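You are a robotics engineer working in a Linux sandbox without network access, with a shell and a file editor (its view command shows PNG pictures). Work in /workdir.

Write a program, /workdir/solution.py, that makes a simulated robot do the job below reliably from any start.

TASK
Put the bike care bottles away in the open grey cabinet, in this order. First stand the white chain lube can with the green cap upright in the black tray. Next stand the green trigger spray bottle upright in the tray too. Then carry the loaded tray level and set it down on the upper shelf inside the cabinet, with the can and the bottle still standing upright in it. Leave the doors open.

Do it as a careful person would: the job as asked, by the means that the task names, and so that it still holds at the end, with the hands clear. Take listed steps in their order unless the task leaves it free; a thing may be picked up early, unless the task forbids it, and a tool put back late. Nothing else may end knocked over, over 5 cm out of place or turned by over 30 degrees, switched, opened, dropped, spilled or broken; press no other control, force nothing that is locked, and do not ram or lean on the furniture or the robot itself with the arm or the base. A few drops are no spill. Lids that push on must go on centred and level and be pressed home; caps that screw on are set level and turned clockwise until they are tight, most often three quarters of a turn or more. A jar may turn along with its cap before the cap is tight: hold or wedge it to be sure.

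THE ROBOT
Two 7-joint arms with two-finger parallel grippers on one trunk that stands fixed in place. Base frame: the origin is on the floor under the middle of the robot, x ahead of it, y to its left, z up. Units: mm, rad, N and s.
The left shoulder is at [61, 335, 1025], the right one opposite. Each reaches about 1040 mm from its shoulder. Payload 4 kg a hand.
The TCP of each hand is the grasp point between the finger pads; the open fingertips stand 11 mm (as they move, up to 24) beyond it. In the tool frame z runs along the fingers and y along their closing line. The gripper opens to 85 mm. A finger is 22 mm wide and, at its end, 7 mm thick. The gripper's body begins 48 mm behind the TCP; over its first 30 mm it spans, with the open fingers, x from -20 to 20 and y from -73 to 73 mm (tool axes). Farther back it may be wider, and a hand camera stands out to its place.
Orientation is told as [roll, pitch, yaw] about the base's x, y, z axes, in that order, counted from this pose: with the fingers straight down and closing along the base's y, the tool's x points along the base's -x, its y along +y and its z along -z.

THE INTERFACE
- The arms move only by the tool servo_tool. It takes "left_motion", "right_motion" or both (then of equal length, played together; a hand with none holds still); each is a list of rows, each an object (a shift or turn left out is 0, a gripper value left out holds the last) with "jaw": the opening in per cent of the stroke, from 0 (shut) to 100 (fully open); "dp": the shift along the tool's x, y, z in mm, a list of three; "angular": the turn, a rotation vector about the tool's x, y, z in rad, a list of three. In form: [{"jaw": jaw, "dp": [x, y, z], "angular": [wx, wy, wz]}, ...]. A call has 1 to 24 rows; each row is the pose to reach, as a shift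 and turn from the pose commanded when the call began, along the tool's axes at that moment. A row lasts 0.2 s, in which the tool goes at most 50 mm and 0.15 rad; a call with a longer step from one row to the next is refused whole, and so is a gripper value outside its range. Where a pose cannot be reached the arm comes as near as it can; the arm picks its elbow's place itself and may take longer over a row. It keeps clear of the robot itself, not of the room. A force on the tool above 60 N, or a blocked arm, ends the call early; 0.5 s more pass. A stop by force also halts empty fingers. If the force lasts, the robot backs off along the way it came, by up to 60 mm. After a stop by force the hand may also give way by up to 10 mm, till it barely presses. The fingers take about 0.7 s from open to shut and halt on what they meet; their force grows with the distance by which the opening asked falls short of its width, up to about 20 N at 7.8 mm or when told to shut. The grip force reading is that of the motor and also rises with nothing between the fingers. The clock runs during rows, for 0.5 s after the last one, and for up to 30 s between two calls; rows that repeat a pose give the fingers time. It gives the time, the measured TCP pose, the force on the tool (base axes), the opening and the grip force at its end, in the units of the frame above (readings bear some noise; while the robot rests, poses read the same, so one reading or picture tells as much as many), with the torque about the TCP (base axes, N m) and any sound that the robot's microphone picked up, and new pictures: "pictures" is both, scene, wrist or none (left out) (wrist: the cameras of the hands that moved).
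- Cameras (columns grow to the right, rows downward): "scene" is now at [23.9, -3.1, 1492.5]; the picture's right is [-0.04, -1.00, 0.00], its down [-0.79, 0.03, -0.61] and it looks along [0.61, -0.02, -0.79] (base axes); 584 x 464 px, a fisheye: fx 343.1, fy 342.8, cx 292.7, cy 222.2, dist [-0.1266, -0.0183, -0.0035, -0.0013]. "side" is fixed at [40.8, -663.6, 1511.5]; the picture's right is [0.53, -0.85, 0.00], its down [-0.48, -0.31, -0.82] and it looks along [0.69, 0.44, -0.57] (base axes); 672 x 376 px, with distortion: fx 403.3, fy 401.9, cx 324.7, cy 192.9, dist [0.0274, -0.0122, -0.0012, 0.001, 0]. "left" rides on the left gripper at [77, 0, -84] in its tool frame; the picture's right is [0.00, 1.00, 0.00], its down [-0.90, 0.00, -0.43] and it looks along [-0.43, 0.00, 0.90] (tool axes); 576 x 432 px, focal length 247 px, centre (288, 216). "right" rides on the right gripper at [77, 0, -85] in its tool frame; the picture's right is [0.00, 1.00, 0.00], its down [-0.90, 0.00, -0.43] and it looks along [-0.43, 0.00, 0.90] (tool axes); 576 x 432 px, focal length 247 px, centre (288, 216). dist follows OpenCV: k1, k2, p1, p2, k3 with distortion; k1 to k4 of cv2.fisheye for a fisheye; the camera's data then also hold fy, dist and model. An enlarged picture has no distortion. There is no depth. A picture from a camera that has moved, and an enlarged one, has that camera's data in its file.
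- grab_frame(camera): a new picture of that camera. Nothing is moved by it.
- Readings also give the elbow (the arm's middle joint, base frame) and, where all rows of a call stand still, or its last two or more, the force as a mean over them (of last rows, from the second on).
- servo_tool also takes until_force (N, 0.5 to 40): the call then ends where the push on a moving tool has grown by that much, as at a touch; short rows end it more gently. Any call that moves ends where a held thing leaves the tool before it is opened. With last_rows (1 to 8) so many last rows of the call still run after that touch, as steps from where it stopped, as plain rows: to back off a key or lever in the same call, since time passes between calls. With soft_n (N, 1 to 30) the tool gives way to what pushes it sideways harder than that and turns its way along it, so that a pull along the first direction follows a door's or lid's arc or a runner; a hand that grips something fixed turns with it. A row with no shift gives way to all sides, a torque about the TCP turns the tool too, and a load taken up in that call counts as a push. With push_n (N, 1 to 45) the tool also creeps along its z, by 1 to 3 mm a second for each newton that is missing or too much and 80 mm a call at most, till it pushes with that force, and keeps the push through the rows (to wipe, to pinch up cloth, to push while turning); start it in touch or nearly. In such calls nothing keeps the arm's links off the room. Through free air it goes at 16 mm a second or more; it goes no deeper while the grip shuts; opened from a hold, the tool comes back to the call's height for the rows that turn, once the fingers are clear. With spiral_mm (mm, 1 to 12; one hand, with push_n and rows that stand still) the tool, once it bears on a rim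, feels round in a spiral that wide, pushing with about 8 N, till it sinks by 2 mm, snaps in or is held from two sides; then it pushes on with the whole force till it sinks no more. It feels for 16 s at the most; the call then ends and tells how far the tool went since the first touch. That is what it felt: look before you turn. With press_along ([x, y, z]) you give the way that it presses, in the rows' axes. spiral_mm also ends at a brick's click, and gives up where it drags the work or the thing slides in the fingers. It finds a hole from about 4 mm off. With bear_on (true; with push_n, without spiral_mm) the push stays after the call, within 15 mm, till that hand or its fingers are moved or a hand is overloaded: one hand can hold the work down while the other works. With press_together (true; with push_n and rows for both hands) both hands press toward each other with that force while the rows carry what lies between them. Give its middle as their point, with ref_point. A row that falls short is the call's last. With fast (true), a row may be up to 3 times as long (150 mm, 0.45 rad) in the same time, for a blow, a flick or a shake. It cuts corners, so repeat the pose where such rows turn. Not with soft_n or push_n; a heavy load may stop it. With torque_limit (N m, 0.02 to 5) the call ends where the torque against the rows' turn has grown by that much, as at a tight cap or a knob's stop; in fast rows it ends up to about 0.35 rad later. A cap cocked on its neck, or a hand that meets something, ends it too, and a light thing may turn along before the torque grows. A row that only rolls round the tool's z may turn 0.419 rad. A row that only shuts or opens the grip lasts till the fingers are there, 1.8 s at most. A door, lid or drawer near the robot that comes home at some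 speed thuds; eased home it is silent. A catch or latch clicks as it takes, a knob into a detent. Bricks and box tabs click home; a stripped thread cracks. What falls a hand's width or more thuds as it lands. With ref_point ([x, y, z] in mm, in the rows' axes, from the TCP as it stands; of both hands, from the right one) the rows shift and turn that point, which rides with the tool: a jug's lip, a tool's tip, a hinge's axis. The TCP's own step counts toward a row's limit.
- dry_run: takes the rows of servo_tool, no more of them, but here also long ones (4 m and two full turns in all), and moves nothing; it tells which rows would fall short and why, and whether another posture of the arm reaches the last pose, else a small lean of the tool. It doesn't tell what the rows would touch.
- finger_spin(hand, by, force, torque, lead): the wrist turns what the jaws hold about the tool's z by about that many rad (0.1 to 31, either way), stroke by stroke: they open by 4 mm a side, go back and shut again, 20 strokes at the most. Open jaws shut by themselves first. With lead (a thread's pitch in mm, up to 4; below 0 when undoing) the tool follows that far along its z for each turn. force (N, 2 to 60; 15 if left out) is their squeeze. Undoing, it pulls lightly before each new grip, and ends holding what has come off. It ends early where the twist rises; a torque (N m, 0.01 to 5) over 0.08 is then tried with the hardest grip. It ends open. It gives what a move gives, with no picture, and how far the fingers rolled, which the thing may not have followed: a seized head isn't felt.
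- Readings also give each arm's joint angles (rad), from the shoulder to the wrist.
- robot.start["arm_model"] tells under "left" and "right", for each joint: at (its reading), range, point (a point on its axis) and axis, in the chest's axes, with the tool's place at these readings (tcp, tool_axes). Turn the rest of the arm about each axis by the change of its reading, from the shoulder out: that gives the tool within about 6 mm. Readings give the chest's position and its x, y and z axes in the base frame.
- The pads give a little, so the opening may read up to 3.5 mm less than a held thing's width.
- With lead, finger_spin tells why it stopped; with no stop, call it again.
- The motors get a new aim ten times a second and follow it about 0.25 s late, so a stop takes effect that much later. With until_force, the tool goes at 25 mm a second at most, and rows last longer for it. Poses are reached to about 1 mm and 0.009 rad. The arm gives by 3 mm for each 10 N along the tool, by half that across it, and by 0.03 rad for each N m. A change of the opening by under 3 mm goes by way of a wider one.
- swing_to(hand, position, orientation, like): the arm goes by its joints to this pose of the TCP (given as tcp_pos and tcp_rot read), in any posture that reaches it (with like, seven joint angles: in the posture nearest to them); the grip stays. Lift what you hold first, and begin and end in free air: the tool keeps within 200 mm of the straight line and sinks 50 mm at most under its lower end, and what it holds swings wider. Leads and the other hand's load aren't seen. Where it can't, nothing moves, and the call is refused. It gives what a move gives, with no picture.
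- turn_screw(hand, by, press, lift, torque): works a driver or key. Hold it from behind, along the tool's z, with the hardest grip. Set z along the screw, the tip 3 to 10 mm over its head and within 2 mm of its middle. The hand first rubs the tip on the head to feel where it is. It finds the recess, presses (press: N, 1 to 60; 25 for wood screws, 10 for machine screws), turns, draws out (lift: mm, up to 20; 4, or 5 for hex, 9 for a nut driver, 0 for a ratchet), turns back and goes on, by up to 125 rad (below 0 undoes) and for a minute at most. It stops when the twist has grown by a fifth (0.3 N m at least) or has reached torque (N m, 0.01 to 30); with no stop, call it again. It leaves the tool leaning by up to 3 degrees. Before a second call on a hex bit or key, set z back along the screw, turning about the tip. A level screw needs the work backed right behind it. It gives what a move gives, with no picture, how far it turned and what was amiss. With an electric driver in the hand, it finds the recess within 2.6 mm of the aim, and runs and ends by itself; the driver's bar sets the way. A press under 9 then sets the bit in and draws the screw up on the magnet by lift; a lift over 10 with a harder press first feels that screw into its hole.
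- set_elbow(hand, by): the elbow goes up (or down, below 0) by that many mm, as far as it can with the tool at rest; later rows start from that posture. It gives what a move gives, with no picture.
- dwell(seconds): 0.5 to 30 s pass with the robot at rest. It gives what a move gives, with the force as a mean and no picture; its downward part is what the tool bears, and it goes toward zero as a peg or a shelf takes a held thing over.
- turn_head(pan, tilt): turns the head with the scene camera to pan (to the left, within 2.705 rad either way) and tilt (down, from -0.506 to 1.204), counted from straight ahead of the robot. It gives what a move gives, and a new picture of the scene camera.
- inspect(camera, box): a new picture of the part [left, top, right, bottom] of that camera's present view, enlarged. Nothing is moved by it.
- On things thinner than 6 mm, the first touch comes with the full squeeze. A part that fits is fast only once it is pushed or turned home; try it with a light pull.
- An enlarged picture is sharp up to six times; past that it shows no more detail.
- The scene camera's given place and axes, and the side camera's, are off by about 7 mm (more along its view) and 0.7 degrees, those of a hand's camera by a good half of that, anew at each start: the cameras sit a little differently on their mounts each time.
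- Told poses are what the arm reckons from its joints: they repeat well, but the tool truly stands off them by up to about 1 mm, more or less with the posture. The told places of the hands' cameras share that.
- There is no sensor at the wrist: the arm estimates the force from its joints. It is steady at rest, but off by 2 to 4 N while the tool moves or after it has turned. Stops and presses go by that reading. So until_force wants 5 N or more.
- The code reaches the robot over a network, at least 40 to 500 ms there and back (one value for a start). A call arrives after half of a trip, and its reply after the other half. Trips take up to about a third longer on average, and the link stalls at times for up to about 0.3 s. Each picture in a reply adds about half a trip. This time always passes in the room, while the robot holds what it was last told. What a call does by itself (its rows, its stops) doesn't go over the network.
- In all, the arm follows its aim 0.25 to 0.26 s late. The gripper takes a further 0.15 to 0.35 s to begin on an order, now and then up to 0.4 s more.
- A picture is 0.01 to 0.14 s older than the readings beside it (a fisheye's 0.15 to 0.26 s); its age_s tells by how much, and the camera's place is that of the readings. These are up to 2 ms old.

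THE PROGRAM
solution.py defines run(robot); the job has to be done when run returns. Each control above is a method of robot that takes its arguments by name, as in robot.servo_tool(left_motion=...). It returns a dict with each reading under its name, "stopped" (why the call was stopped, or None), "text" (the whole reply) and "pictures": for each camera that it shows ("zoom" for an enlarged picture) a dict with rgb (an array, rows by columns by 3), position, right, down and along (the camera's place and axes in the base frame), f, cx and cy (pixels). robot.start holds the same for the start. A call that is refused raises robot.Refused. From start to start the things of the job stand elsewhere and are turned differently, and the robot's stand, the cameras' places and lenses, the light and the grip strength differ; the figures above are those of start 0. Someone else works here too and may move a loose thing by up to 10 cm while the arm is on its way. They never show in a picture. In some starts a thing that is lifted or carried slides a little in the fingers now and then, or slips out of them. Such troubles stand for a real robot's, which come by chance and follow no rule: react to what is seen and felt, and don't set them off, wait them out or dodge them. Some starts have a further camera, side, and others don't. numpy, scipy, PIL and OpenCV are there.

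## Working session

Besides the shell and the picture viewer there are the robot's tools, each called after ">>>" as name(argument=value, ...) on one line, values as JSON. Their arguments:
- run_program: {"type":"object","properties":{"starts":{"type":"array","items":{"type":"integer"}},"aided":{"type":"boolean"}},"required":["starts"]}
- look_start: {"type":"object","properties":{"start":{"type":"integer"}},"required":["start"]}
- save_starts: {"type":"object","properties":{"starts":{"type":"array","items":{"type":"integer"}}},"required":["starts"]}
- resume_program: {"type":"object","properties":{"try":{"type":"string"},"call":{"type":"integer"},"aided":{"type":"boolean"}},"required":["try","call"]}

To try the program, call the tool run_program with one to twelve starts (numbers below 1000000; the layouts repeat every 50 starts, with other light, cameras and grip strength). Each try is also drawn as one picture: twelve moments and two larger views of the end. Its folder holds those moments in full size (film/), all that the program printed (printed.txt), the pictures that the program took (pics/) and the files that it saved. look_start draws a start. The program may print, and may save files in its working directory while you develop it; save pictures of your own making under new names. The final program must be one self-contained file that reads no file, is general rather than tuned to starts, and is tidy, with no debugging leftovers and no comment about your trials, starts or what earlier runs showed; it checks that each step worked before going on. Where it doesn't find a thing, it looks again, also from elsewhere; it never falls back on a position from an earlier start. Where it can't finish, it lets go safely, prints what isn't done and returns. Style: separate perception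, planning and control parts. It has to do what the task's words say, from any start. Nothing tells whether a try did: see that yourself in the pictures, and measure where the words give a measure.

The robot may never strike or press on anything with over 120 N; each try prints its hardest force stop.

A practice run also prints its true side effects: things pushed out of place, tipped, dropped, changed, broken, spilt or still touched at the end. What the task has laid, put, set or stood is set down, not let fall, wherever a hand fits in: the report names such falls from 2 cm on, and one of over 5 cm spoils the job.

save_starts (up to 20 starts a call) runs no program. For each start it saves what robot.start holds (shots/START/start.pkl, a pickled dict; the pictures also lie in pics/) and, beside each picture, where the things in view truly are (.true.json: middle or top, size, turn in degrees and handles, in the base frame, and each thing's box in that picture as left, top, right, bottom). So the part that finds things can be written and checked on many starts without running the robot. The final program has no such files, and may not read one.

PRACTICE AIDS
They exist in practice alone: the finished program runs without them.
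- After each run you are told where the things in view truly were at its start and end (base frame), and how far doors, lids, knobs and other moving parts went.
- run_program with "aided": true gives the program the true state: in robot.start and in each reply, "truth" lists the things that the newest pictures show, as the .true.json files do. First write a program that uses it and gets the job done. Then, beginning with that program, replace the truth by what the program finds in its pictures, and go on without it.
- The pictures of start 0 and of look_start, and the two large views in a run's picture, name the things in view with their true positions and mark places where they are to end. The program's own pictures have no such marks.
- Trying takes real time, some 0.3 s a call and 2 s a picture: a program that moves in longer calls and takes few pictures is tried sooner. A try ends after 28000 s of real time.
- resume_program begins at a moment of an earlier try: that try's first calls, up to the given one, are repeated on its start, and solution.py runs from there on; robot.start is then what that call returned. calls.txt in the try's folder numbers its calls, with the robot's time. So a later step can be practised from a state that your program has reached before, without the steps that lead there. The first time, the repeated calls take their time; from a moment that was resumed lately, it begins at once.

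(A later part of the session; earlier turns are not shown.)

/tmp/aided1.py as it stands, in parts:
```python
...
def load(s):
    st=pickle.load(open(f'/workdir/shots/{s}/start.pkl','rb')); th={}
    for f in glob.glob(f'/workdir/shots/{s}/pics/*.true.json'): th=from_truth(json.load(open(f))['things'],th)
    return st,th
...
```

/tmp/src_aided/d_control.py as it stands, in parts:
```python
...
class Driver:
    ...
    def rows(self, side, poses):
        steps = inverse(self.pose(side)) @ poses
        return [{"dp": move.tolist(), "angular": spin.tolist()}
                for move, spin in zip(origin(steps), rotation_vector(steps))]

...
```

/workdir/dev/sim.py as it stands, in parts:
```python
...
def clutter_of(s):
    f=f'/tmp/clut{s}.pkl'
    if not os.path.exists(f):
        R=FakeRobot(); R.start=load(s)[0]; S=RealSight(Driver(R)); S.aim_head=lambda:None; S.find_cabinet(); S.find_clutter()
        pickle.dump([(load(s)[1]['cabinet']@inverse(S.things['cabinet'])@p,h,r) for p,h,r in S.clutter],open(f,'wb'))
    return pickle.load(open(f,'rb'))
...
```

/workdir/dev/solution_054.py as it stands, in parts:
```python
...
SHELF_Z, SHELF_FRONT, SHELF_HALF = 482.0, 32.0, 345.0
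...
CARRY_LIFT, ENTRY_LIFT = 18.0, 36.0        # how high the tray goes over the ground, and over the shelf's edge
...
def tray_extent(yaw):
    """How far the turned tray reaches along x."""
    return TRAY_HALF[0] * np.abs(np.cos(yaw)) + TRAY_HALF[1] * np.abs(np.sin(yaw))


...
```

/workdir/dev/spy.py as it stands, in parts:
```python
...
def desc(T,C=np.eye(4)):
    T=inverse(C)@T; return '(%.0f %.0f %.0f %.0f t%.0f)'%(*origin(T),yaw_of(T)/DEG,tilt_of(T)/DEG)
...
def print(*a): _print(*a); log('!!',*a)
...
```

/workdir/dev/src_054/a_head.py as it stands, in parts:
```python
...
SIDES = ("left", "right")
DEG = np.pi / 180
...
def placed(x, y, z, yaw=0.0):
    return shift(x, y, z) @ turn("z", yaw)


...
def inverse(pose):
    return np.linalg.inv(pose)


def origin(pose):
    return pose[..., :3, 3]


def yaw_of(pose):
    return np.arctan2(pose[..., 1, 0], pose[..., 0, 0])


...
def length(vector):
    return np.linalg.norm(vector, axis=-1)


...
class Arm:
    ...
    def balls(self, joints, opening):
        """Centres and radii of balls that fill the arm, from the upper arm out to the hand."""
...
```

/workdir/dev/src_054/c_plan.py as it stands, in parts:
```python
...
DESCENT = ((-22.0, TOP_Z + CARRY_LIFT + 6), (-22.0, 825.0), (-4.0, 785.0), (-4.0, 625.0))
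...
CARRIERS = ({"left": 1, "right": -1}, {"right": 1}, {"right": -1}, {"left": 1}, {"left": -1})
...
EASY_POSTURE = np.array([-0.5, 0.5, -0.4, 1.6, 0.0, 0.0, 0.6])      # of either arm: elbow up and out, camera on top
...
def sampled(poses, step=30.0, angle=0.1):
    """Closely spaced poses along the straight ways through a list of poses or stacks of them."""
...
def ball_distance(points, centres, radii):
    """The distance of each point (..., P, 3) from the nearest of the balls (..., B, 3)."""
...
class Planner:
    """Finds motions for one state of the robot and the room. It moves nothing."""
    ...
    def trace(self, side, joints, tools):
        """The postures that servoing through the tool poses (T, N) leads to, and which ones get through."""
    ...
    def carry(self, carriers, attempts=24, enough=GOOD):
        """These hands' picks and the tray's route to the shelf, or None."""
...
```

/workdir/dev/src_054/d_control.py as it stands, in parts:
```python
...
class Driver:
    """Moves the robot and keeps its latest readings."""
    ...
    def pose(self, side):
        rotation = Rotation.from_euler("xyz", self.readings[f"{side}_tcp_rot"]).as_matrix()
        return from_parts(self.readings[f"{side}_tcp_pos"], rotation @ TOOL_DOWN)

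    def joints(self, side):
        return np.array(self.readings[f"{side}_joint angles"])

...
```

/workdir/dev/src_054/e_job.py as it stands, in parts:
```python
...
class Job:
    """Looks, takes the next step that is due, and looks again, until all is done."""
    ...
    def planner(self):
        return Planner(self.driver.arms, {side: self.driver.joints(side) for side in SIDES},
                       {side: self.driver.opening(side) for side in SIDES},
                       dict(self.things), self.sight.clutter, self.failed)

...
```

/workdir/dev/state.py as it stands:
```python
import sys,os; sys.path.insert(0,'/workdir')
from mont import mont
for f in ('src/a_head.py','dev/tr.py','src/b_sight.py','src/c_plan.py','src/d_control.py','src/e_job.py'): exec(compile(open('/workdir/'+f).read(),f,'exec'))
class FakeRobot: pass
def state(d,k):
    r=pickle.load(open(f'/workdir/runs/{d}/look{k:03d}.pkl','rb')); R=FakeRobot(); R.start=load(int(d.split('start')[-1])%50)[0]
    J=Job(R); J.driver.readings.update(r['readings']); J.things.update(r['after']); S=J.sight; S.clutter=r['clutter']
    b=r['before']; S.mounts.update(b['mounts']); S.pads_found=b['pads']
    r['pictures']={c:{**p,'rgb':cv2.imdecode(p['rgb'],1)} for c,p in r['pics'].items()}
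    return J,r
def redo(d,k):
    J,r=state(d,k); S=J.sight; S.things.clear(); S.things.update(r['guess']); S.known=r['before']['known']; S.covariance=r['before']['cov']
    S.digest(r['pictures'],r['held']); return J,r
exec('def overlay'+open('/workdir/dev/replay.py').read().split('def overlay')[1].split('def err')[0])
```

```bash
cd /workdir && cat dev/sim.py; cat dev/all.sh; cat mk.sh; cat build.sh
```

```text
"""offline kinematic run of the whole job: python dev/sim.py seed starts..."""
exec(open('/workdir/dev/state.py').read())
def clutter_of(s):
    f=f'/tmp/clut{s}.pkl'
    if not os.path.exists(f):
        R=FakeRobot(); R.start=load(s)[0]; S=RealSight(Driver(R)); S.aim_head=lambda:None; S.find_cabinet(); S.find_clutter()
        pickle.dump([(load(s)[1]['cabinet']@inverse(S.things['cabinet'])@p,h,r) for p,h,r in S.clutter],open(f,'wb'))
    return pickle.load(open(f,'rb'))
RealSight=Sight
class Sight:
    def __init__(self,d): self.driver=d; self.things={}; self.clutter=[]; self.n=0; self.last={}
    def find_cabinet(self): self.things.update(self.driver.robot.world)
    def look(self,held=()):
        self.n+=1; R=self.driver.robot
        for n in WEIGHT:
            if n not in held: self.things[n]=RealSight.resting(self,n,self.things[n])
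        if 'bottle' in held and R.align:   # the fingers turn the bottle part of the way
            side=[s for s in SIDES if R.width[s]==60][0]; z=(inverse(self.things['bottle'])@self.driver.pose(side))[:3,2]
            self.things['bottle']=self.things['bottle']@turn('z',R.align*wrapped(np.arctan2(z[1],z[0]),np.pi)); R.align=0
        if R.slips and len(held)==1 and held[0]!='tray' and self.things[held[0]][2,3]>912 and R.rng.random()<0.3:
            n=held[0]; T=self.things; R.slips-=1; f=foot_balls(n); P=R.job.planner()
            def room(pose,tray): return (length(np.maximum(np.abs(carried(inverse(tray)@pose,f[:,:3])[:,:2])-TRAY_HALF,0))-f[:,3]).min()
            inside=(np.abs(carried(inverse(T['tray'])@T[n],f[:,:3])[:,:2])+f[:,3:]<np.array(FLOOR_HALF)+6).all()
            was=self.last.get(n,T[n])
            if inside: z=904
            elif room(was,T['tray'])<0 and room(T[n],T['tray'])<0: z=934
            else:
                z=900; d=unit((origin(T[n])-origin(was))*[1,1,0]); group=['tray']+[m for m in LOAD if m!=n and R.job.in_tray(m)]
                while room(T[n],T['tray'])<0:
                    for m in group: T[m]=shift(*d)@T[m]
            T[n]=at_height(T[n],min(z,T[n][2,3])); R.moved+=' slip %s %d'%(n,z)
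        self.last=dict(self.things)
        if R.mover and self.n>=R.mover[0] and R.mover[1] not in held and not(len(held)>1):
            n=R.mover[1]; T=self.things; J=R.job; C=T['cabinet']
            group=[n]+[m for m in('can','bottle') if n=='tray' and m not in held and J.in_tray(m)]
            if T[n][2,3]>800 and (n=='tray' or not J.in_tray(n)):
                balls=[self.driver.arms[h].balls(self.driver.joints(h),85.) for h in SIDES]
                for _ in range(100):
                    a=R.rng.uniform(0,7); S=shift(*R.rng.uniform(55,95)*np.array([np.cos(a),np.sin(a)])); b=thing_balls(n); p=carried(S@T[n],b[:,:3])
                    if (edge_distance(carried(inverse(C),p))+b[:,3]<-5).all() and (prism_distance(p,[x for m in WEIGHT if m not in group for x in thing_prisms(m,T[m])])-b[:,3]).min()>20 and all((prism_distance(c,[x for m in group for x in thing_prisms(m,S@T[m])])-r).min()>10 for c,r in balls):
                        for m in group: T[m]=S@T[m]
                        R.moved+=' moved '+'+'.join(group); R.mover=None; break
    resting=RealSight.resting
    def find_clutter(self): self.clutter=self.driver.robot.clutter
    def sees(self,n): return True
    def misses(self,n): return False
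class Robot:
    class Refused(Exception): pass
    def __init__(self,s,seed):
        self.start,self.world=load(s); self.clutter=clutter_of(s); self.arms={h:Arm(self.start,h) for h in SIDES}; self.rng=np.random.default_rng(seed*100+s)
        self.q={h:np.array(self.start[h+'_joint angles']) for h in SIDES}; self.width=dict.fromkeys(SIDES,85.); self.swung=0; self.swings=0; self.align=0; self.trail=[]; self.moved=''
        self.mover=(self.rng.integers(3,34),self.rng.choice(['tray','tray','can','bottle'])) if seed>=10 else None
        self.slips=3 if seed>=20 else 0
        if seed%10:
            C=self.world['cabinet']
            for n in WEIGHT:
                for _ in range(200):
                    T=shift(*self.rng.uniform(-70,70,2))@self.world[n]@turn('z',self.rng.normal(0,.4)); b=thing_balls(n); p=carried(T,b[:,:3]); l=carried(inverse(C),p)
                    if (np.abs(l[:,:2]-[225,0])+b[:,3:]<[220,370]).all() and (prism_distance(p,[x for m in WEIGHT if m!=n for x in thing_prisms(m,self.world[m])])-b[:,3]).min()>25: self.world[n]=T; break
    def reply(self,stopped=None):
        r={'stopped':stopped}
        for h in SIDES:
            T=self.arms[h].forward(self.q[h])[0]; r.update({h+'_tcp_pos':origin(T),h+'_tcp_rot':Rotation.from_matrix(T[:3,:3]@TOOL_DOWN).as_euler('xyz'),h+'_joint angles':self.q[h],h+'_grip_width':self.width[h]})
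        return r
    def swing_to(self,hand,position,orientation,like):
        self.swung+=length(self.q[hand]-like); self.swings+=1; self.q[hand]=np.array(like); self.trail.append((hand,self.q[hand])); return self.reply()
    def servo_tool(self,until_force=None,**m):
        for k,rows in m.items():
            h=k[:-7]; a=self.arms[h]; T0=a.forward(self.q[h])[0]
            for r in rows:
                if 'jaw' in r:
                    if r['jaw']==0:
                        n=min(WEIGHT,key=lambda n:prism_distance(origin(T0)[None],thing_prisms(n,self.job.things[n]))[0]); self.width[h]=dict(can=65,bottle=60,tray=6)[n]
                        if n=='bottle': self.align=self.rng.uniform(0,.5)
                    else: self.width[h]=r['jaw']*.85
                else:
                    T=T0@displacement(r['dp'],r['angular'])
                    if until_force and until_force!=SNAG_FORCE and T[2,3]<T0[2,3]+(rows[-1] and (T0@displacement(rows[-1]['dp'],rows[-1]['angular']))[2,3]-T0[2,3])+11.5 and abs(self.job.things[self.job.held][2,3]-(T0[2,3]-T[2,3])-(SHELF_Z if T0[2,3]<800 else TOP_Z+2))<8: hit=True; break
                    self.q[h]=a.track(self.q[h],T,4)[0]
            else: hit=False
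        return self.reply('force' if hit else None)
def simulate(s,seed=0,verbose=False):
    R=Robot(s,seed); J=R.job=Job(R); J.driver.readings.update(R.reply()); notes=[]; t=time.time()
    global print
    keep=print; print=lambda *a:notes.append(' '.join(map(str,a)))
    olds={n:getattr(Planner,n) for n in('carry','transfer','stopover')}; plans=[]
    def spy(n):
        def f(P,*a):
            r=olds[n](P,*a)
            if n=='carry' and len(a)==1: plans.append('carry %.2f %s %s'%(r.route.comfort,'' if len(a[0])==2 else 'ALONE%s'%a[0],desc(r.route.poses[-1],P.cabinet)) if r else 'carry -')
            if n=='transfer' and J.picks==[] and sys._getframe(1).f_code.co_name=='move': plans.append('%s %s %.2f'%(a[0],r[0].side[0],r[1].comfort) if r else a[0]+' -')
            if n=='stopover': plans.append('ASIDE '+a[0]+('' if r else ' -'))
            return r
        return f
    for n in olds: setattr(Planner,n,spy(n))
    try: J.do()
    except (Failure,Setback) as e: notes.append('STOP %s'%e)
    finally:
        print=keep
        for n in olds: setattr(Planner,n,olds[n])
    print('%2d %s %3.0fs looks %d swings %d/%.0f'%(s,'ok  ' if not J.undone() else 'FAIL',time.time()-t,J.sight.n,R.swings,R.swung),' | '.join(plans[:9]),R.moved,*[n.replace('Setback: ','')[:38] for n in notes[:4]],flush=True)
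    return J,R
if __name__=='__main__':
    for s in sys.argv[2:]: simulate(int(s),int(sys.argv[1]))
#!/bin/bash
# all.sh SEED: offline sim of all layouts into /tmp/simSEED.txt
export OMP_NUM_THREADS=1 OPENBLAS_NUM_THREADS=1; cd /workdir
python dev/sim.py $1 $(seq 0 2 49) > /tmp/a$1.txt 2>&1 &
python dev/sim.py $1 $(seq 1 2 49) > /tmp/b$1.txt 2>&1; wait
sort -n /tmp/a$1.txt /tmp/b$1.txt | sed 's/swings [0-9/]* //; s/([^)]*)//g; s/looks //' > /tmp/sim$1.txt
echo "seed $1: ok $(grep -c ' ok ' /tmp/sim$1.txt); low carry: $(grep -c 'carry 0.[34]' /tmp/sim$1.txt)"
grep -E 'FAIL|ALONE|ASIDE|no way|no grip|no clear|Error|line ' /tmp/sim$1.txt | cut -c1-230
#!/bin/bash
# mk.sh [final]
cd /workdir; P="src/a_head.py src/b_sight.py src/c_plan.py src/d_control.py src/e_job.py"
if [ "$1" = final ]; then ./build.sh solution.py $P; else ./build.sh solution.py $P dev/spy.py; fi
python -c "import ast;ast.parse(open('solution.py').read())" && python -m pyflakes solution.py 2>/dev/null | head
#!/bin/bash
# usage: build.sh out parts...
out=$1; shift; : > $out; first=1
for f in "$@"; do [ $first = 1 ] || printf '\n\n' >> $out; first=0; cat $f >> $out; done
```

```bash
cd /workdir && export OMP_NUM_THREADS=1 OPENBLAS_NUM_THREADS=1 && ls runs/054_start213/pics | grep -E '^2[23]' | grep json | tr '\n' ' '; cat runs/054_start213/pics/222_left.json 2>/dev/null | head -c 600; cat > /tmp/x1.py <<'EOF'
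exec(open('/workdir/dev/sim.py').read().split("if __name__")[0])
a=pickle.load(open('runs/056_start213/state.pkl','rb')); b=pickle.load(open('runs/055_start213/state.pkl','rb'))
st,th=load(13); R=FakeRobot(); R.start=st; J=Job(R); D=J.driver; D.readings.update({k:v for k,v in a.items() if k not in('chest position','chest axes')})
C=th['cabinet']; T=placed(640,-21,914,0)
J.things.update(cabinet=C,tray=T,can=T@placed(50,0,4),bottle=T@placed(-42,0,4,np.pi)); J.sight.clutter=clutter_of(13)
P=J.planner()
holds={s:inverse(T)@D.pose(s) for s in SIDES}
print({s:origin(h) for s,h in holds.items()})
q0={s:D.joints(s) for s in SIDES}
D2=Driver(R); D2.readings.update({k:v for k,v in b.items() if k not in('chest position','chest axes')})
c={s:D.arms[s].balls(D2.joints(s),6.) for s in SIDES}
d=length(c['left'][0][:,None]-c['right'][0][None])-c['left'][1][:,None]-c['right'][1][None]
print('model gap at contact',d.min(),np.unravel_index(d.argmin(),d.shape)); print(d[3:10,3:10].round(0))
print(c['left'][0][6],c['right'][0][6])
for y in (60,100,140):
  way=[T]+[C@placed(x-101,y,z,0) for x,z in DESCENT]+[placed(510,-6,531,5*DEG)]
  tr=sampled(way); out={}
  for s in SIDES: out[s]=P.trace(s,q0[s][None],(tr@holds[s])[:,None])[0][:,0]
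  cl,r=D.arms['left'].balls(out['left'],26.); cr,_=D.arms['right'].balls(out['right'],26.)
  print(y,(ball_distance(cl,cr,r)-r)[:,:16].min(-1).round(0)); print(out['left'][-1],out['right'][-1],cl[-1,6],cr[-1,6])
print(D2.joints('left'),D2.joints('right'))
EOF
python /tmp/x1.py
```

```text
220_right.json 228_zoom.json 229_left.json 230_right.json 233_zoom.json 234_left.json 235_right.json 237_zoom.json 238_left.json 239_right.json {'left': array([-8.1, 82.8, 31.2]), 'right': array([ -8.1, -83.2,  31.6])}
model gap at contact 12.06473261994256 (np.int64(6), np.int64(6))
[[219. 186. 158. 148. 160. 184. 211.]
 [181. 139. 105.  91. 106. 136. 169.]
 [150. 100.  59.  40.  60.  96. 135.]
 [137.  82.  36.  12.  37.  78. 121.]
 [143.  94.  53.  36.  42.  67. 101.]
 [162. 120.  88.  76.  66.  75.  95.]
 [185. 152. 126. 118.  99.  94. 100.]]
[ 372.72   59.66 1103.5 ] [ 381.55  -72.   1108.98]
60 [134. 134. 134. 134. 134. 134. 134. 134. 134. 134. 134. 129. 125. 127. 130. 130. 132. 133. 134. 134. 134. 134. 134. 134. 134. 134.]
[ 0.44  1.48 -0.37  2.03 -0.53 -1.2  -0.04] [ 0.19  1.47 -0.45  2.05  2.81  1.07 -2.91] [ 440.82  155.55 1065.78] [ 471.74 -256.49 1069.9 ]
100 [134. 134. 134. 134. 134. 134. 134. 134. 134. 134. 134. 134. 134. 134. 134. 134. 134. 134. 134. 134. 134. 134. 134. 134. 134. 134.]
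[ 0.42  1.49 -0.4   2.03 -0.53 -1.22 -0.01] [ 0.21  1.46 -0.43  2.05  2.82  1.07 -2.93] [ 445.6   165.26 1061.16] [ 470.32 -250.62 1072.86]
140 [134. 134. 134. 134. 134. 134. 134. 134. 134. 134. 134. 134. 134. 134. 134. 134. 134. 134. 134. 134. 134. 134. 134. 134. 134. 134.]
[ 0.38  1.51 -0.44  2.03 -0.52 -1.25  0.04] [ 0.23  1.45 -0.4   2.05  2.83  1.05 -2.97] [ 451.44  178.18 1054.5 ] [ 467.39 -239.62 1078.11]
[ 0.73  1.38 -0.08  2.01 -0.6  -0.95 -0.32] [ 0.69  1.37  0.1   2.05 -0.19 -0.9  -0.5 ]
```

```bash
cd /workdir && export OMP_NUM_THREADS=1 OPENBLAS_NUM_THREADS=1 && cat > /tmp/x2.py <<'EOF'
exec(open('/workdir/dev/state.py').read())
runs=sorted(d for d in glob.glob('runs/0[345]*_start*') if os.path.exists(d+'/look001.pkl'))
data={}
for d in runs:
    L=[]
    fs=sorted(glob.glob(d+'/look*.pkl'))
    for f in fs[-16:]:
        r=pickle.load(open(f,'rb'))
        if len(r['held'])==3 and all(r['readings'][s+'_grip_width']<15 for s in SIDES): L.append({k:r[k] for k in('readings','after','clutter')})
    if len(L)>=3: data[d[5:]]=L
pickle.dump(data,open('/tmp/carries.pkl','wb')); print(len(data))
EOF
python /tmp/x2.py; cat > solution.py <<'EOF'
import pickle
def run(robot):
    r=dict(robot.start)
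    r.update(robot.dwell(seconds=0.5))
    print({k:v for k,v in r.items() if 'joint a' in k or 'elbow' in k or 'tcp' in k or k=='t'})
    pickle.dump({k:v for k,v in r.items() if k not in ('pictures',)},open('state.pkl','wb'))
EOF
```

```text
110
```

>>> resume_program(try="054_start213", call=225)

```text
start 213: the program ran to its end; ended at 287 s after 1 calls; force stops 0; side effects: gear tray is still touched; picture: runs/057_start213/film.png
truly, at the start (base frame, mm): chain lube can middle [847.0, 205.0, 981.0], turned -64.0 degrees; gear tray top [700.0, -215.0, 903.0], turned 180.0 degrees; bike cleaner bottle middle [861.0, -205.0, 1012.0], turned 17.0 degrees; gear tray middle [700.0, -215.0, 917.0], turned 180.0 degrees; top garage cabinet shelf top [777.0, -120.0, 482.0], turned -90.0 degrees; grease remover jug middle [790.0, 550.0, 1094.0], turned -90.0 degrees; lid middle [790.0, 550.0, 1220.0], turned -90.0 degrees; top tool cabinet drawer middle [662.0, 750.0, 872.0], slid to 0.0 (shut 0.0, open 375.0); second tool cabinet drawer middle [662.0, 750.0, 779.0], slid to 0.0 (shut 0.0, open 375.0); microfibre cloth middle [760.0, 879.0, 963.0], its own corners [[929.0, 1044.0, 963.0], [605.0, 1046.0, 964.0], [597.0, 723.0, 963.0], [920.0, 721.0, 965.0]], 100% lying open; bike cleaner bottle trigger middle [832.0, -214.0, 1080.0], turned to -0.0 degrees (shut 0.0, open 20.0)
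truly, at the end (base frame, mm): chain lube can middle [420.0, -45.0, 955.0], turned -16.0 degrees; gear tray top [386.0, -81.0, 873.0], turned 135.0 degrees; bike cleaner bottle middle [355.0, -110.0, 987.0], turned 43.0 degrees; gear tray middle [386.0, -81.0, 887.0], turned 135.0 degrees; lid middle [420.0, -44.0, 1027.0], turned -16.0 degrees; bike cleaner bottle trigger middle [332.0, -130.0, 1055.0], turned to -0.0 degrees (shut 0.0, open 20.0)
truly, parts that move: top tool cabinet drawer slides from 0 (shut) to 375 (open) mm: 0 at the start, 0 to 0 on the way, 0 at the end; second tool cabinet drawer slides from 0 (shut) to 375 (open) mm: 0 at the start, 0 to 0 on the way, 0 at the end; bike cleaner bottle trigger turns from 0 (shut) to 20 (open) degrees: -0 at the start, -0 to -0 on the way, -0 at the end
{'t': 286.7, 'left_tcp_pos': [320.5, -28.3, 900.6], 'left_tcp_rot': [0.218, 0.675, -2.243], 'left_joint angles': [0.97, 0.756, -0.654, 1.703, -2.129, -1.463, 0.271], 'left_elbow': [227.1, 97.9, 1334.2], 'right_tcp_pos': [439.0, -145.7, 903.0], 'right_tcp_rot': [-0.218, 0.621, -2.455], 'right_joint angles': [0.393, 0.333, 0.403, 2.321, 1.707, -0.679, -1.162], 'right_elbow': [192.1, -282.1, 1421.8]}
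```

>>> resume_program(try="054_start213", call=229)

```text
start 213: the program ran to its end; ended at 291 s after 1 calls; force stops 0; side effects: gear tray is still touched; picture: runs/058_start213/film.png
truly, at the start (base frame, mm): chain lube can middle [847.0, 205.0, 981.0], turned -64.0 degrees; gear tray top [700.0, -215.0, 903.0], turned 180.0 degrees; bike cleaner bottle middle [861.0, -205.0, 1012.0], turned 17.0 degrees; gear tray middle [700.0, -215.0, 917.0], turned 180.0 degrees; top garage cabinet shelf top [777.0, -120.0, 482.0], turned -90.0 degrees; grease remover jug middle [790.0, 550.0, 1094.0], turned -90.0 degrees; lid middle [790.0, 550.0, 1220.0], turned -90.0 degrees; top tool cabinet drawer middle [662.0, 750.0, 872.0], slid to 0.0 (shut 0.0, open 375.0); second tool cabinet drawer middle [662.0, 750.0, 779.0], slid to 0.0 (shut 0.0, open 375.0); microfibre cloth middle [760.0, 879.0, 963.0], its own corners [[929.0, 1044.0, 963.0], [605.0, 1046.0, 964.0], [597.0, 723.0, 963.0], [920.0, 721.0, 965.0]], 100% lying open; bike cleaner bottle trigger middle [832.0, -214.0, 1080.0], turned to -0.0 degrees (shut 0.0, open 20.0)
truly, at the end (base frame, mm): chain lube can middle [476.0, -22.0, 679.0], turned -31.0 degrees; gear tray top [434.0, -47.0, 596.0], turned 119.0 degrees; bike cleaner bottle middle [395.0, -68.0, 709.0], turned 28.0 degrees; gear tray middle [434.0, -47.0, 610.0], turned 119.0 degrees; top garage cabinet shelf top [777.0, -120.0, 482.0], turned -90.0 degrees; lid middle [474.0, -22.0, 751.0], turned -31.0 degrees; bike cleaner bottle trigger middle [367.0, -82.0, 776.0], turned to -0.0 degrees (shut 0.0, open 20.0); left garage cabinet door middle [369.0, 265.0, 470.0], turned to 105.0 degrees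 (shut 0.0, open 105.0); masking tape middle [826.0, -224.0, 494.0], turned -88.0 degrees; right garage cabinet door middle [369.0, -506.0, 470.0], turned to 105.0 degrees (shut 0.0, open 105.0)
truly, parts that move: top tool cabinet drawer slides from 0 (shut) to 375 (open) mm: 0 at the start, 0 to 0 on the way, 0 at the end; second tool cabinet drawer slides from 0 (shut) to 375 (open) mm: 0 at the start, 0 to 0 on the way, 0 at the end; bike cleaner bottle trigger turns from 0 (shut) to 20 (open) degrees: -0 at the start, -0 to -0 on the way, -0 at the end; left garage cabinet door turns from 0 (shut) to 105 (open) degrees: 105 at the start, 105 to 105 on the way, 105 at the end; right garage cabinet door turns from 0 (shut) to 105 (open) degrees: 105 at the start, 105 to 105 on the way, 105 at the end
{'t': 291.1, 'left_tcp_pos': [385.4, 21.0, 623.8], 'left_tcp_rot': [0.223, 0.679, -2.517], 'left_joint angles': [0.969, 1.264, -0.342, 1.944, -1.377, -1.037, -0.243], 'left_elbow': [292.1, 2.9, 1154.2], 'right_tcp_pos': [467.4, -123.5, 625.4], 'right_tcp_rot': [-0.218, 0.641, -2.73], 'right_joint angles': [0.475, 1.267, 0.255, 2.293, 0.464, -1.141, -0.351], 'right_elbow': [420.0, -151.0, 1149.1]}
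```

```bash
cd /workdir && cp dev/solution_054.py solution.py && export OMP_NUM_THREADS=1 OPENBLAS_NUM_THREADS=1 && cat > /tmp/x1.py <<'EOF'
exec(open('/workdir/dev/sim.py').read().split("if __name__")[0])
S=[pickle.load(open(f'runs/{n}_start213/state.pkl','rb')) for n in('056','057','058','055')]
st,th=load(13); R=FakeRobot(); R.start=st; J=Job(R); D=J.driver
def use(a): D.readings.update({k:v for k,v in a.items() if k not in('chest position','chest axes')})
use(S[0])
C=th['cabinet']; T=placed(640,-21,914,0)
J.things.update(cabinet=C,tray=T,can=T@placed(50,0,4),bottle=T@placed(-42,0,4,np.pi)); J.sight.clutter=clutter_of(13)
P=J.planner()
holds={s:inverse(T)@D.pose(s) for s in SIDES}
q0={s:D.joints(s) for s in SIDES}
for a in S:
    use(a); print(desc(D.pose('left')@inverse(holds['left']),C),D.joints('left'),D.joints('right'))
yaw=45*DEG
for ye,yawe,inset in ((115,0,8),(110,0,0),(125,0,8)):
  x=SHELF_FRONT+inset+tray_extent(yawe*DEG)
  way=[T]+[C@placed(x_-tray_extent(yaw),40,z,yaw) for x_,z in DESCENT]+[C@placed(-40,ye,SHELF_Z+ENTRY_LIFT,yawe*DEG),C@placed(x-30,ye,500,yawe*DEG),C@placed(x,ye,497,yawe*DEG)]
  tr=sampled(way); out={}
  for s in SIDES: out[s]=P.trace(s,q0[s][None],(tr@holds[s])[:,None])[0][:,0]
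  cl,r=D.arms['left'].balls(out['left'],26.); cr,_=D.arms['right'].balls(out['right'],26.)
  g=(ball_distance(cl,cr,r)-r)[:,:16].min(-1)
  print(g.round(0))
  if ye==115:
    for t,a,b,x in zip(tr,out['left'],out['right'],g): print(desc(t,C),a,b,'%.0f'%x)
EOF
python /tmp/x1.py
```

```text
(102.0 99.0 914.0 0.0) [ 0.07  0.61 -0.69  1.81 -1.64 -0.56  1.33] [ 0.97  0.56  0.8   1.84  2.09 -0.36 -2.66]
(-153.2 39.2 868.8 45.7) [ 0.97  0.76 -0.65  1.7  -2.13 -1.46  0.27] [ 0.39  0.33  0.4   2.32  1.71 -0.68 -1.16]
(-104.9 72.9 592.4 29.8) [ 0.97  1.26 -0.34  1.94 -1.38 -1.04 -0.24] [ 0.47  1.27  0.26  2.29  0.46 -1.14 -0.35]
(-26.6 114.2 529.5 7.1) [ 0.73  1.38 -0.08  2.01 -0.6  -0.95 -0.32] [ 0.69  1.37  0.1   2.05 -0.19 -0.9  -0.5 ]
[134. 134. 134. 134. 134. 134. 134. 134. 121.  92.  90.  87.  87.  89.  92.  95.  98. 104. 111. 121. 127. 122. 117. 102.  84.  64.  42.  22.  12.  15.  36.  57.  77.  95. 113. 130. 134. 134.]
(102.0 99.0 914.0 0.0) [ 0.07  0.62 -0.69  1.81 -1.64 -0.56  1.33] [ 0.96  0.57  0.8   1.84  2.09 -0.36 -2.65] 134
(73.5 92.4 915.1 5.0) [ 0.17  0.57 -0.67  1.87 -1.63 -0.66  1.16] [ 0.87  0.49  0.68  1.91  2.04 -0.33 -2.46] 134
(45.1 85.9 916.2 10.0) [ 0.27  0.55 -0.68  1.91 -1.66 -0.77  1.02] [ 0.78  0.42  0.57  1.98  1.97 -0.32 -2.27] 134
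(16.6 79.3 917.3 15.0) [ 0.37  0.54 -0.68  1.92 -1.72 -0.9   0.91] [ 0.69  0.37  0.49  2.04  1.91 -0.33 -2.09] 134
(-11.9 72.8 918.4 20.0) [ 0.47  0.54 -0.69  1.92 -1.79 -1.02  0.8 ] [ 0.62  0.33  0.44  2.09  1.87 -0.38 -1.94] 134
(-40.3 66.2 919.6 25.0) [ 0.58  0.55 -0.7   1.9  -1.87 -1.14  0.71] [ 0.57  0.29  0.42  2.13  1.86 -0.43 -1.82] 134
(-68.8 59.7 920.7 30.0) [ 0.68  0.57 -0.7   1.86 -1.95 -1.25  0.62] [ 0.53  0.26  0.42  2.17  1.87 -0.5  -1.72] 134
(-97.3 53.1 921.8 35.0) [ 0.78  0.6  -0.7   1.8  -2.02 -1.36  0.53] [ 0.5   0.24  0.42  2.2   1.9  -0.56 -1.63] 134
(-125.8 46.6 922.9 40.0) [ 0.88  0.64 -0.69  1.73 -2.1  -1.46  0.44] [ 0.47  0.21  0.42  2.23  1.94 -0.63 -1.56] 121
(-154.2 40.0 924.0 45.0) [ 0.96  0.67 -0.68  1.66 -2.17 -1.56  0.36] [ 0.44  0.19  0.42  2.25  1.98 -0.69 -1.49] 92
(-154.2 40.0 899.2 45.0) [ 0.97  0.71 -0.67  1.68 -2.14 -1.52  0.32] [ 0.41  0.25  0.41  2.29  1.85 -0.67 -1.34] 90
(-154.2 40.0 874.5 45.0) [ 0.98  0.75 -0.65  1.71 -2.12 -1.48  0.27] [ 0.39  0.32  0.39  2.33  1.71 -0.67 -1.17] 87
(-154.2 40.0 849.8 45.0) [ 0.99  0.8  -0.64  1.73 -2.09 -1.45  0.22] [ 0.36  0.39  0.37  2.36  1.57 -0.68 -1.01] 87
(-154.2 40.0 825.0 45.0) [ 1.    0.84 -0.62  1.74 -2.07 -1.41  0.17] [ 0.35  0.47  0.36  2.38  1.43 -0.7  -0.85] 89
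(-145.2 40.0 805.0 45.0) [ 1.    0.88 -0.6   1.75 -2.03 -1.38  0.15] [ 0.34  0.55  0.36  2.37  1.36 -0.74 -0.77] 92
(-136.2 40.0 785.0 45.0) [ 0.99  0.92 -0.58  1.74 -2.   -1.35  0.14] [ 0.33  0.62  0.36  2.35  1.3  -0.77 -0.7 ] 95
(-136.2 40.0 758.3 45.0) [ 1.    0.97 -0.56  1.75 -1.97 -1.32  0.09] [ 0.33  0.72  0.36  2.35  1.2  -0.82 -0.59] 98
(-136.2 40.0 731.7 45.0) [ 1.02  1.02 -0.54  1.74 -1.94 -1.29  0.05] [ 0.33  0.81  0.36  2.35  1.11 -0.87 -0.5 ] 104
(-136.2 40.0 705.0 45.0) [ 1.03  1.08 -0.52  1.73 -1.9  -1.27  0.01] [ 0.33  0.9   0.36  2.34  1.04 -0.93 -0.42] 111
(-136.2 40.0 678.3 45.0) [ 1.04  1.13 -0.5   1.72 -1.87 -1.24 -0.02] [ 0.33  0.99  0.35  2.33  0.98 -0.98 -0.36] 121
(-136.2 40.0 651.7 45.0) [ 1.05  1.19 -0.48  1.7  -1.84 -1.22 -0.06] [ 0.33  1.07  0.34  2.31  0.93 -1.02 -0.32] 127
(-136.2 40.0 625.0 45.0) [ 1.06  1.25 -0.46  1.68 -1.81 -1.2  -0.08] [ 0.33  1.15  0.33  2.28  0.89 -1.06 -0.28] 122
(-124.2 49.4 611.6 39.4) [ 1.04  1.25 -0.41  1.77 -1.68 -1.13 -0.12] [ 0.37  1.2   0.3   2.28  0.74 -1.08 -0.29] 117
(-112.2 58.7 598.2 33.8) [ 1.02  1.26 -0.36  1.85 -1.53 -1.07 -0.18] [ 0.41  1.24  0.27  2.28  0.6  -1.1  -0.31] 102
(-100.1 68.1 584.9 28.1) [ 0.99  1.28 -0.31  1.93 -1.35 -1.02 -0.25] [ 0.45  1.28  0.23  2.27  0.45 -1.11 -0.35] 84
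(-88.1 77.5 571.5 22.5) [ 0.95  1.31 -0.25  1.99 -1.16 -1.01 -0.31] [ 0.5   1.31  0.19  2.26  0.31 -1.11 -0.38] 64
(-76.1 86.9 558.1 16.9) [ 0.9   1.35 -0.2   2.03 -0.95 -1.01 -0.37] [ 0.55  1.34  0.15  2.22  0.16 -1.09 -0.43] 42
(-64.1 96.2 544.8 11.2) [ 0.83  1.38 -0.15  2.06 -0.75 -1.04 -0.4 ] [ 0.6   1.37  0.12  2.18  0.02 -1.06 -0.47] 22
(-52.0 105.6 531.4 5.6) [ 0.76  1.42 -0.09  2.06 -0.56 -1.06 -0.41] [ 0.66  1.39  0.08  2.13 -0.12 -1.01 -0.5 ] 12
(-40.0 115.0 518.0 -0.0) [ 0.69  1.45 -0.04  2.05 -0.37 -1.07 -0.4 ] [ 0.71  1.41  0.06  2.06 -0.27 -0.95 -0.52] 15
(-14.8 115.0 515.0 0.0) [ 0.65  1.44 -0.02  1.99 -0.34 -1.01 -0.38] [ 0.68  1.4   0.07  2.   -0.23 -0.88 -0.51] 36
(10.3 115.0 512.0 0.0) [ 0.62  1.44 -0.    1.93 -0.32 -0.94 -0.37] [ 0.64  1.4   0.09  1.94 -0.21 -0.82 -0.5 ] 57
(35.5 115.0 509.0 0.0) [ 0.6   1.43  0.01  1.87 -0.29 -0.87 -0.35] [ 0.61  1.4   0.1   1.87 -0.18 -0.75 -0.49] 77
(60.7 115.0 506.0 0.0) [ 0.57  1.44  0.03  1.8  -0.27 -0.81 -0.34] [ 0.59  1.4   0.11  1.8  -0.16 -0.69 -0.48] 95
(85.8 115.0 503.0 0.0) [ 0.55  1.44  0.04  1.73 -0.26 -0.74 -0.33] [ 0.56  1.41  0.11  1.72 -0.13 -0.62 -0.47] 113
(111.0 115.0 500.0 0.0) [ 0.52  1.45  0.05  1.65 -0.24 -0.67 -0.32] [ 0.53  1.42  0.12  1.64 -0.11 -0.55 -0.47] 130
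(126.0 115.0 498.5 0.0) [ 0.51  1.45  0.05  1.6  -0.23 -0.63 -0.31] [ 0.52  1.42  0.12  1.59 -0.1  -0.51 -0.47] 134
(141.0 115.0 497.0 0.0) [ 0.5   1.46  0.06  1.55 -0.22 -0.59 -0.3 ] [ 0.5   1.43  0.12  1.54 -0.09 -0.47 -0.46] 134
[134. 134. 134. 134. 134. 134. 134. 134. 121.  92.  90.  87.  87.  89.  92.  95.  98. 104. 111. 121. 127. 122. 118. 103.  86.  67.  45.  25.  14.  16.  41.  64.  86. 107. 126. 134. 134.]
[134. 134. 134. 134. 134. 134. 134. 134. 121.  92.  90.  87.  87.  89.  92.  95.  98. 104. 111. 121. 127. 122. 116. 100.  81.  59.  35.  15.   7.  13.  34.  54.  74.  92. 110. 127. 134. 134.]
```

```bash
cd /workdir && export OMP_NUM_THREADS=1 OPENBLAS_NUM_THREADS=1 && grep -h '^   carry' runs/0{40,44,45,46,47,48,49,50,53}_*/log.txt | wc -l; for f in runs/0{40,44,45,46,47,48,49,50,53}_*/log.txt; do echo $(basename $(dirname $f) | sed 's/.*start//') $(grep -A1 '> carry_tray' $f | grep ' carry ' | tail -1 | awk '{print $2,$3}' | tr -d "(',"); done | sort -k3 -n | awk '{printf "%s:%s(%s) ",$1,$3,$2}'; echo; cat > /tmp/x3.py <<'EOF'
exec(open('/workdir/dev/state.py').read())
data=pickle.load(open('/tmp/carries.pkl','rb')); rows=[]
for d,L in data.items():
    R=FakeRobot(); R.start=load(int(d.split('start')[-1])%50)[0]; D=Driver(R)
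    Q={s:np.array([l['readings'][s+'_joint angles'] for l in L]) for s in SIDES}
    cl,r=D.arms['left'].balls(Q['left'],6.); cr,_=D.arms['right'].balls(Q['right'],6.)
    g=(ball_distance(cl[:,:14],cr[:,:14],r[:14])-r[:14]).min(-1)
    rows.append((g.min(),d,max(abs(yaw_of(inverse(l['after']['cabinet'])@l['after']['tray']))/DEG for l in L)))
for r in sorted(rows)[:25]: print('%.0f %s yaw %.0f'%r)
EOF
python /tmp/x3.py
```

```text
255
045_*:() 046_*:() 133:() 177:() 178:0.50(12.0s) 187:0.50(6.9s) 188:0.56(10.8s) 153:0.63(10.0s) 198:0.63(9.7s) 134:0.64(11.5s) 182:0.65(8.0s) 146:0.66(10.5s) 185:0.67(8.4s) 142:0.68(10.2s) 160:0.68(8.1s) 151:0.69(11.5s) 158:0.69(7.4s) 206:0.69(10.6s) 159:0.70(11.4s) 171:0.70(11.1s) 177:0.70(10.6s) 184:0.70(11.9s) 191:0.70(11.3s) 186:0.71(12.0s) 116:0.72(12.3s) 144:0.72(10.1s) 173:0.72(10.7s) 175:0.72(11.5s) 180:0.72(11.8s) 183:0.72(11.1s) 190:0.72(10.4s) 194:0.73(11.4s) 148:0.75(13.0s) 207:0.75(10.4s) 209:0.75(10.2s) 141:0.77(10.3s) 157:0.77(11.2s) 203:0.77(11.9s) 208:0.77(7.6s) 147:0.78(10.3s) 166:0.78(10.8s) 138:0.79(10.1s) 152:0.79(10.6s) 156:0.79(9.8s) 162:0.79(12.4s) 169:0.79(10.3s) 201:0.79(11.6s) 149:0.81(11.2s) 199:0.81(11.2s) 195:0.82(10.8s) 197:0.82(10.4s) 147:0.83(9.2s) 155:0.83(11.5s) 167:0.83(11.1s) 170:0.83(12.4s) 181:0.83(9.9s) 133:0.84(12.5s) 136:0.84(11.0s) 202:0.84(10.9s) 205:0.85(1.5s) 172:0.86(2.2s) 163:0.87(2.4s) 168:0.87(5.6s) 176:0.87(1.9s) 179:0.87(7.0s) 196:0.87(9.2s) 143:0.88(3.4s) 174:0.88(1.7s) 192:0.88(9.2s) 140:0.89(8.8s) 145:0.89(5.3s) 164:0.89(1.6s) 200:0.90(1.3s) 150:0.91(4.6s) 161:0.95(3.2s) 139:1.00(3.9s) 154:1.00(2.3s) 189:1.00(2.3s) 193:1.00(8.6s) 204:1.00(2.3s) 
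16 033_start135 yaw 46
20 053_start201 yaw 45
21 031_start105 yaw 46
24 040_start142 yaw 45
24 035_start119 yaw 46
25 053_start208 yaw 30
26 035_start123 yaw 45
27 031_start110 yaw 30
30 040_start140 yaw 45
30 047_start156 yaw 46
30 035_start130 yaw 45
32 053_start205 yaw 45
32 032_start116 yaw 46
33 048_start169 yaw 47
36 031_start109 yaw 45
38 044_start116 yaw 30
39 053_start200 yaw 46
42 053_start199 yaw 45
43 035_start122 yaw 45
44 048_start163 yaw 45
47 049_start180 yaw 45
47 047_start153 yaw 31
49 048_start173 yaw 45
52 033_start113 yaw 44
52 053_start207 yaw 45grep: runs/045_*/log.txt: No such file or directory
grep: runs/046_*/log.txt: No such file or directory
grep: runs/045_*/log.txt: No such file or directory
grep: runs/046_*/log.txt: No such file or directory
```

```bash
cd /workdir && export OMP_NUM_THREADS=1 OPENBLAS_NUM_THREADS=1 && cat > /tmp/x3.py <<'EOF'
exec(open('/workdir/dev/state.py').read())
data=pickle.load(open('/tmp/carries.pkl','rb')); rows=[]
for d,L in data.items():
    R=FakeRobot(); R.start=load(int(d.split('start')[-1])%50)[0]; D=Driver(R)
    Q={s:np.array([l['readings'][s+'_joint angles'] for l in L]) for s in SIDES}
    cl,r=D.arms['left'].balls(Q['left'],6.); cr,_=D.arms['right'].balls(Q['right'],6.)
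    g=length(cl[:,:17,None]-cr[:,None,:17])-r[:17,None]-r[:17]
    rows.append((g.min(),d,np.unravel_index(g.argmin(),g.shape)))
for r in sorted(rows)[:22]: print('%.0f %s'%r[:2],[int(x) for x in r[2]])
EOF
python /tmp/x3.py; cat > /tmp/x4.py <<'EOF'
exec(open('/workdir/dev/sim.py').read().split("if __name__")[0])
st,th=load(13); R=FakeRobot(); R.start=st; J=Job(R); D=J.driver
C=th['cabinet']; rng=np.random.default_rng(0)
for s in SIDES: D.readings[s+'_joint angles']=EASY_POSTURE+[-.5,0,0,0,0,0,0]
bp=Planner.best_picks
def spy(P,poses,g,e):
    r=bp(P,poses,g,e); seen.append('%.0f/%.0f:%s'%(yaw_of(inverse(C)@poses[2])/DEG,origin(inverse(C)@poses[2])[1],'%.2f'%r.route.comfort if r else '-')); return r
Planner.best_picks=spy
for k in range(6):
    T=placed(640,-21,900,0)@placed(*rng.normal(0,1.5,2),0,rng.normal(0,.01)); seen=[]
    J.things.update(cabinet=C@placed(*rng.normal(0,2,2),0,rng.normal(0,.005)),tray=T,can=T@placed(50,0,4),bottle=T@placed(-34,1,4,np.pi)); J.sight.clutter=clutter_of(13)
    c=J.planner().carry(CARRIERS[0]); print(c and '%.2f'%c.route.comfort,*seen)
EOF
python /tmp/x4.py
```

```text
16 033_start135 [2, 7, 5]
20 053_start201 [3, 6, 6]
21 031_start105 [1, 12, 1]
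24 040_start142 [2, 7, 6]
24 035_start119 [2, 6, 6]
25 053_start208 [3, 7, 6]
26 035_start123 [2, 8, 6]
27 031_start110 [3, 8, 6]
30 040_start140 [3, 6, 6]
30 047_start156 [2, 6, 6]
30 035_start130 [1, 12, 1]
32 053_start205 [2, 6, 6]
32 032_start116 [1, 12, 1]
33 048_start169 [3, 6, 6]
36 031_start109 [2, 6, 6]
38 044_start116 [3, 7, 6]
39 053_start200 [3, 6, 6]
42 053_start199 [3, 6, 6]
43 035_start122 [2, 6, 6]
44 048_start163 [2, 6, 6]
47 049_start180 [2, 7, 6]
47 047_start153 [2, 6, 5]
0.82 30/119:0.52 -30/99:0.51 45/-41:- -45/39:0.71 45/159:0.82 30/139:0.44 0/119:0.37 -45/39:0.66 45/199:- 30/-101:0.43 45/19:0.46 -45/59:0.56 45/79:0.66 -30/99:0.64 45/219:- 15/99:- 15/-161:- -45/19:- 45/-81:- -15/139:0.40 45/139:- 30/-101:0.50 0/79:- 30/79:0.49
0.69 -30/99:0.50 30/119:0.56 45/179:- -45/39:0.67 45/-21:- -45/59:0.57 30/139:0.55 30/-101:0.42 15/-161:- 45/59:- 0/119:0.37 45/-81:0.38 -30/99:0.65 45/199:- -45/39:0.67 0/79:- 30/119:0.49 -45/19:- -15/139:0.37 30/-121:- 45/79:0.69 -30/99:0.62 15/99:- 45/-61:-
0.72 -30/99:0.57 30/119:0.38 45/179:- -45/39:0.65 45/-41:0.72 45/19:0.40 30/-101:0.48 -45/79:0.53 45/-61:- -0/79:- 30/139:0.51 45/199:0.54 -30/99:0.49 -45/39:0.53 45/79:- 15/-141:- -0/159:- -45/19:- 30/99:0.50 45/-81:- -15/139:0.41 15/99:- 45/219:- -30/99:0.57
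0.72 -30/98:0.72 30/138:0.56 45/-42:- -45/58:0.50 45/98:- 0/118:0.40 45/178:- 30/-82:0.39 -30/98:0.66 15/98:- 45/218:- -45/38:0.68 45/38:- 15/-162:- -15/118:0.40 -45/18:- 30/118:0.44 45/-22:- -30/98:0.38 30/-122:- 0/78:- 0/178:- 45/158:- 45/-82:-
0.68 -30/99:0.56 30/139:0.50 45/59:- -45/39:0.67 45/179:- 45/-61:0.52 -45/39:0.50 30/119:0.55 45/-1:- 30/-101:0.49 0/99:- -30/99:0.68 -45/59:0.48 45/199:- 45/-81:0.39 15/-141:- -15/139:0.37 30/99:0.53 -45/19:- 15/99:- -30/99:0.62 45/119:- 0/159:- 30/-101:0.43
0.77 30/120:0.53 -30/100:0.52 45/-40:- -45/40:0.65 0/120:0.40 45/140:- 30/-100:0.43 45/220:0.75 -45/60:0.55 45/40:0.49 30/160:0.68 -30/100:0.71 45/200:- 30/80:0.36 15/-140:- -30/100:0.51 -45/20:0.77 45/-80:- 0/160:- -45/40:0.65 15/120:0.39 0/60:- 45/0:- 30/140:0.55
```

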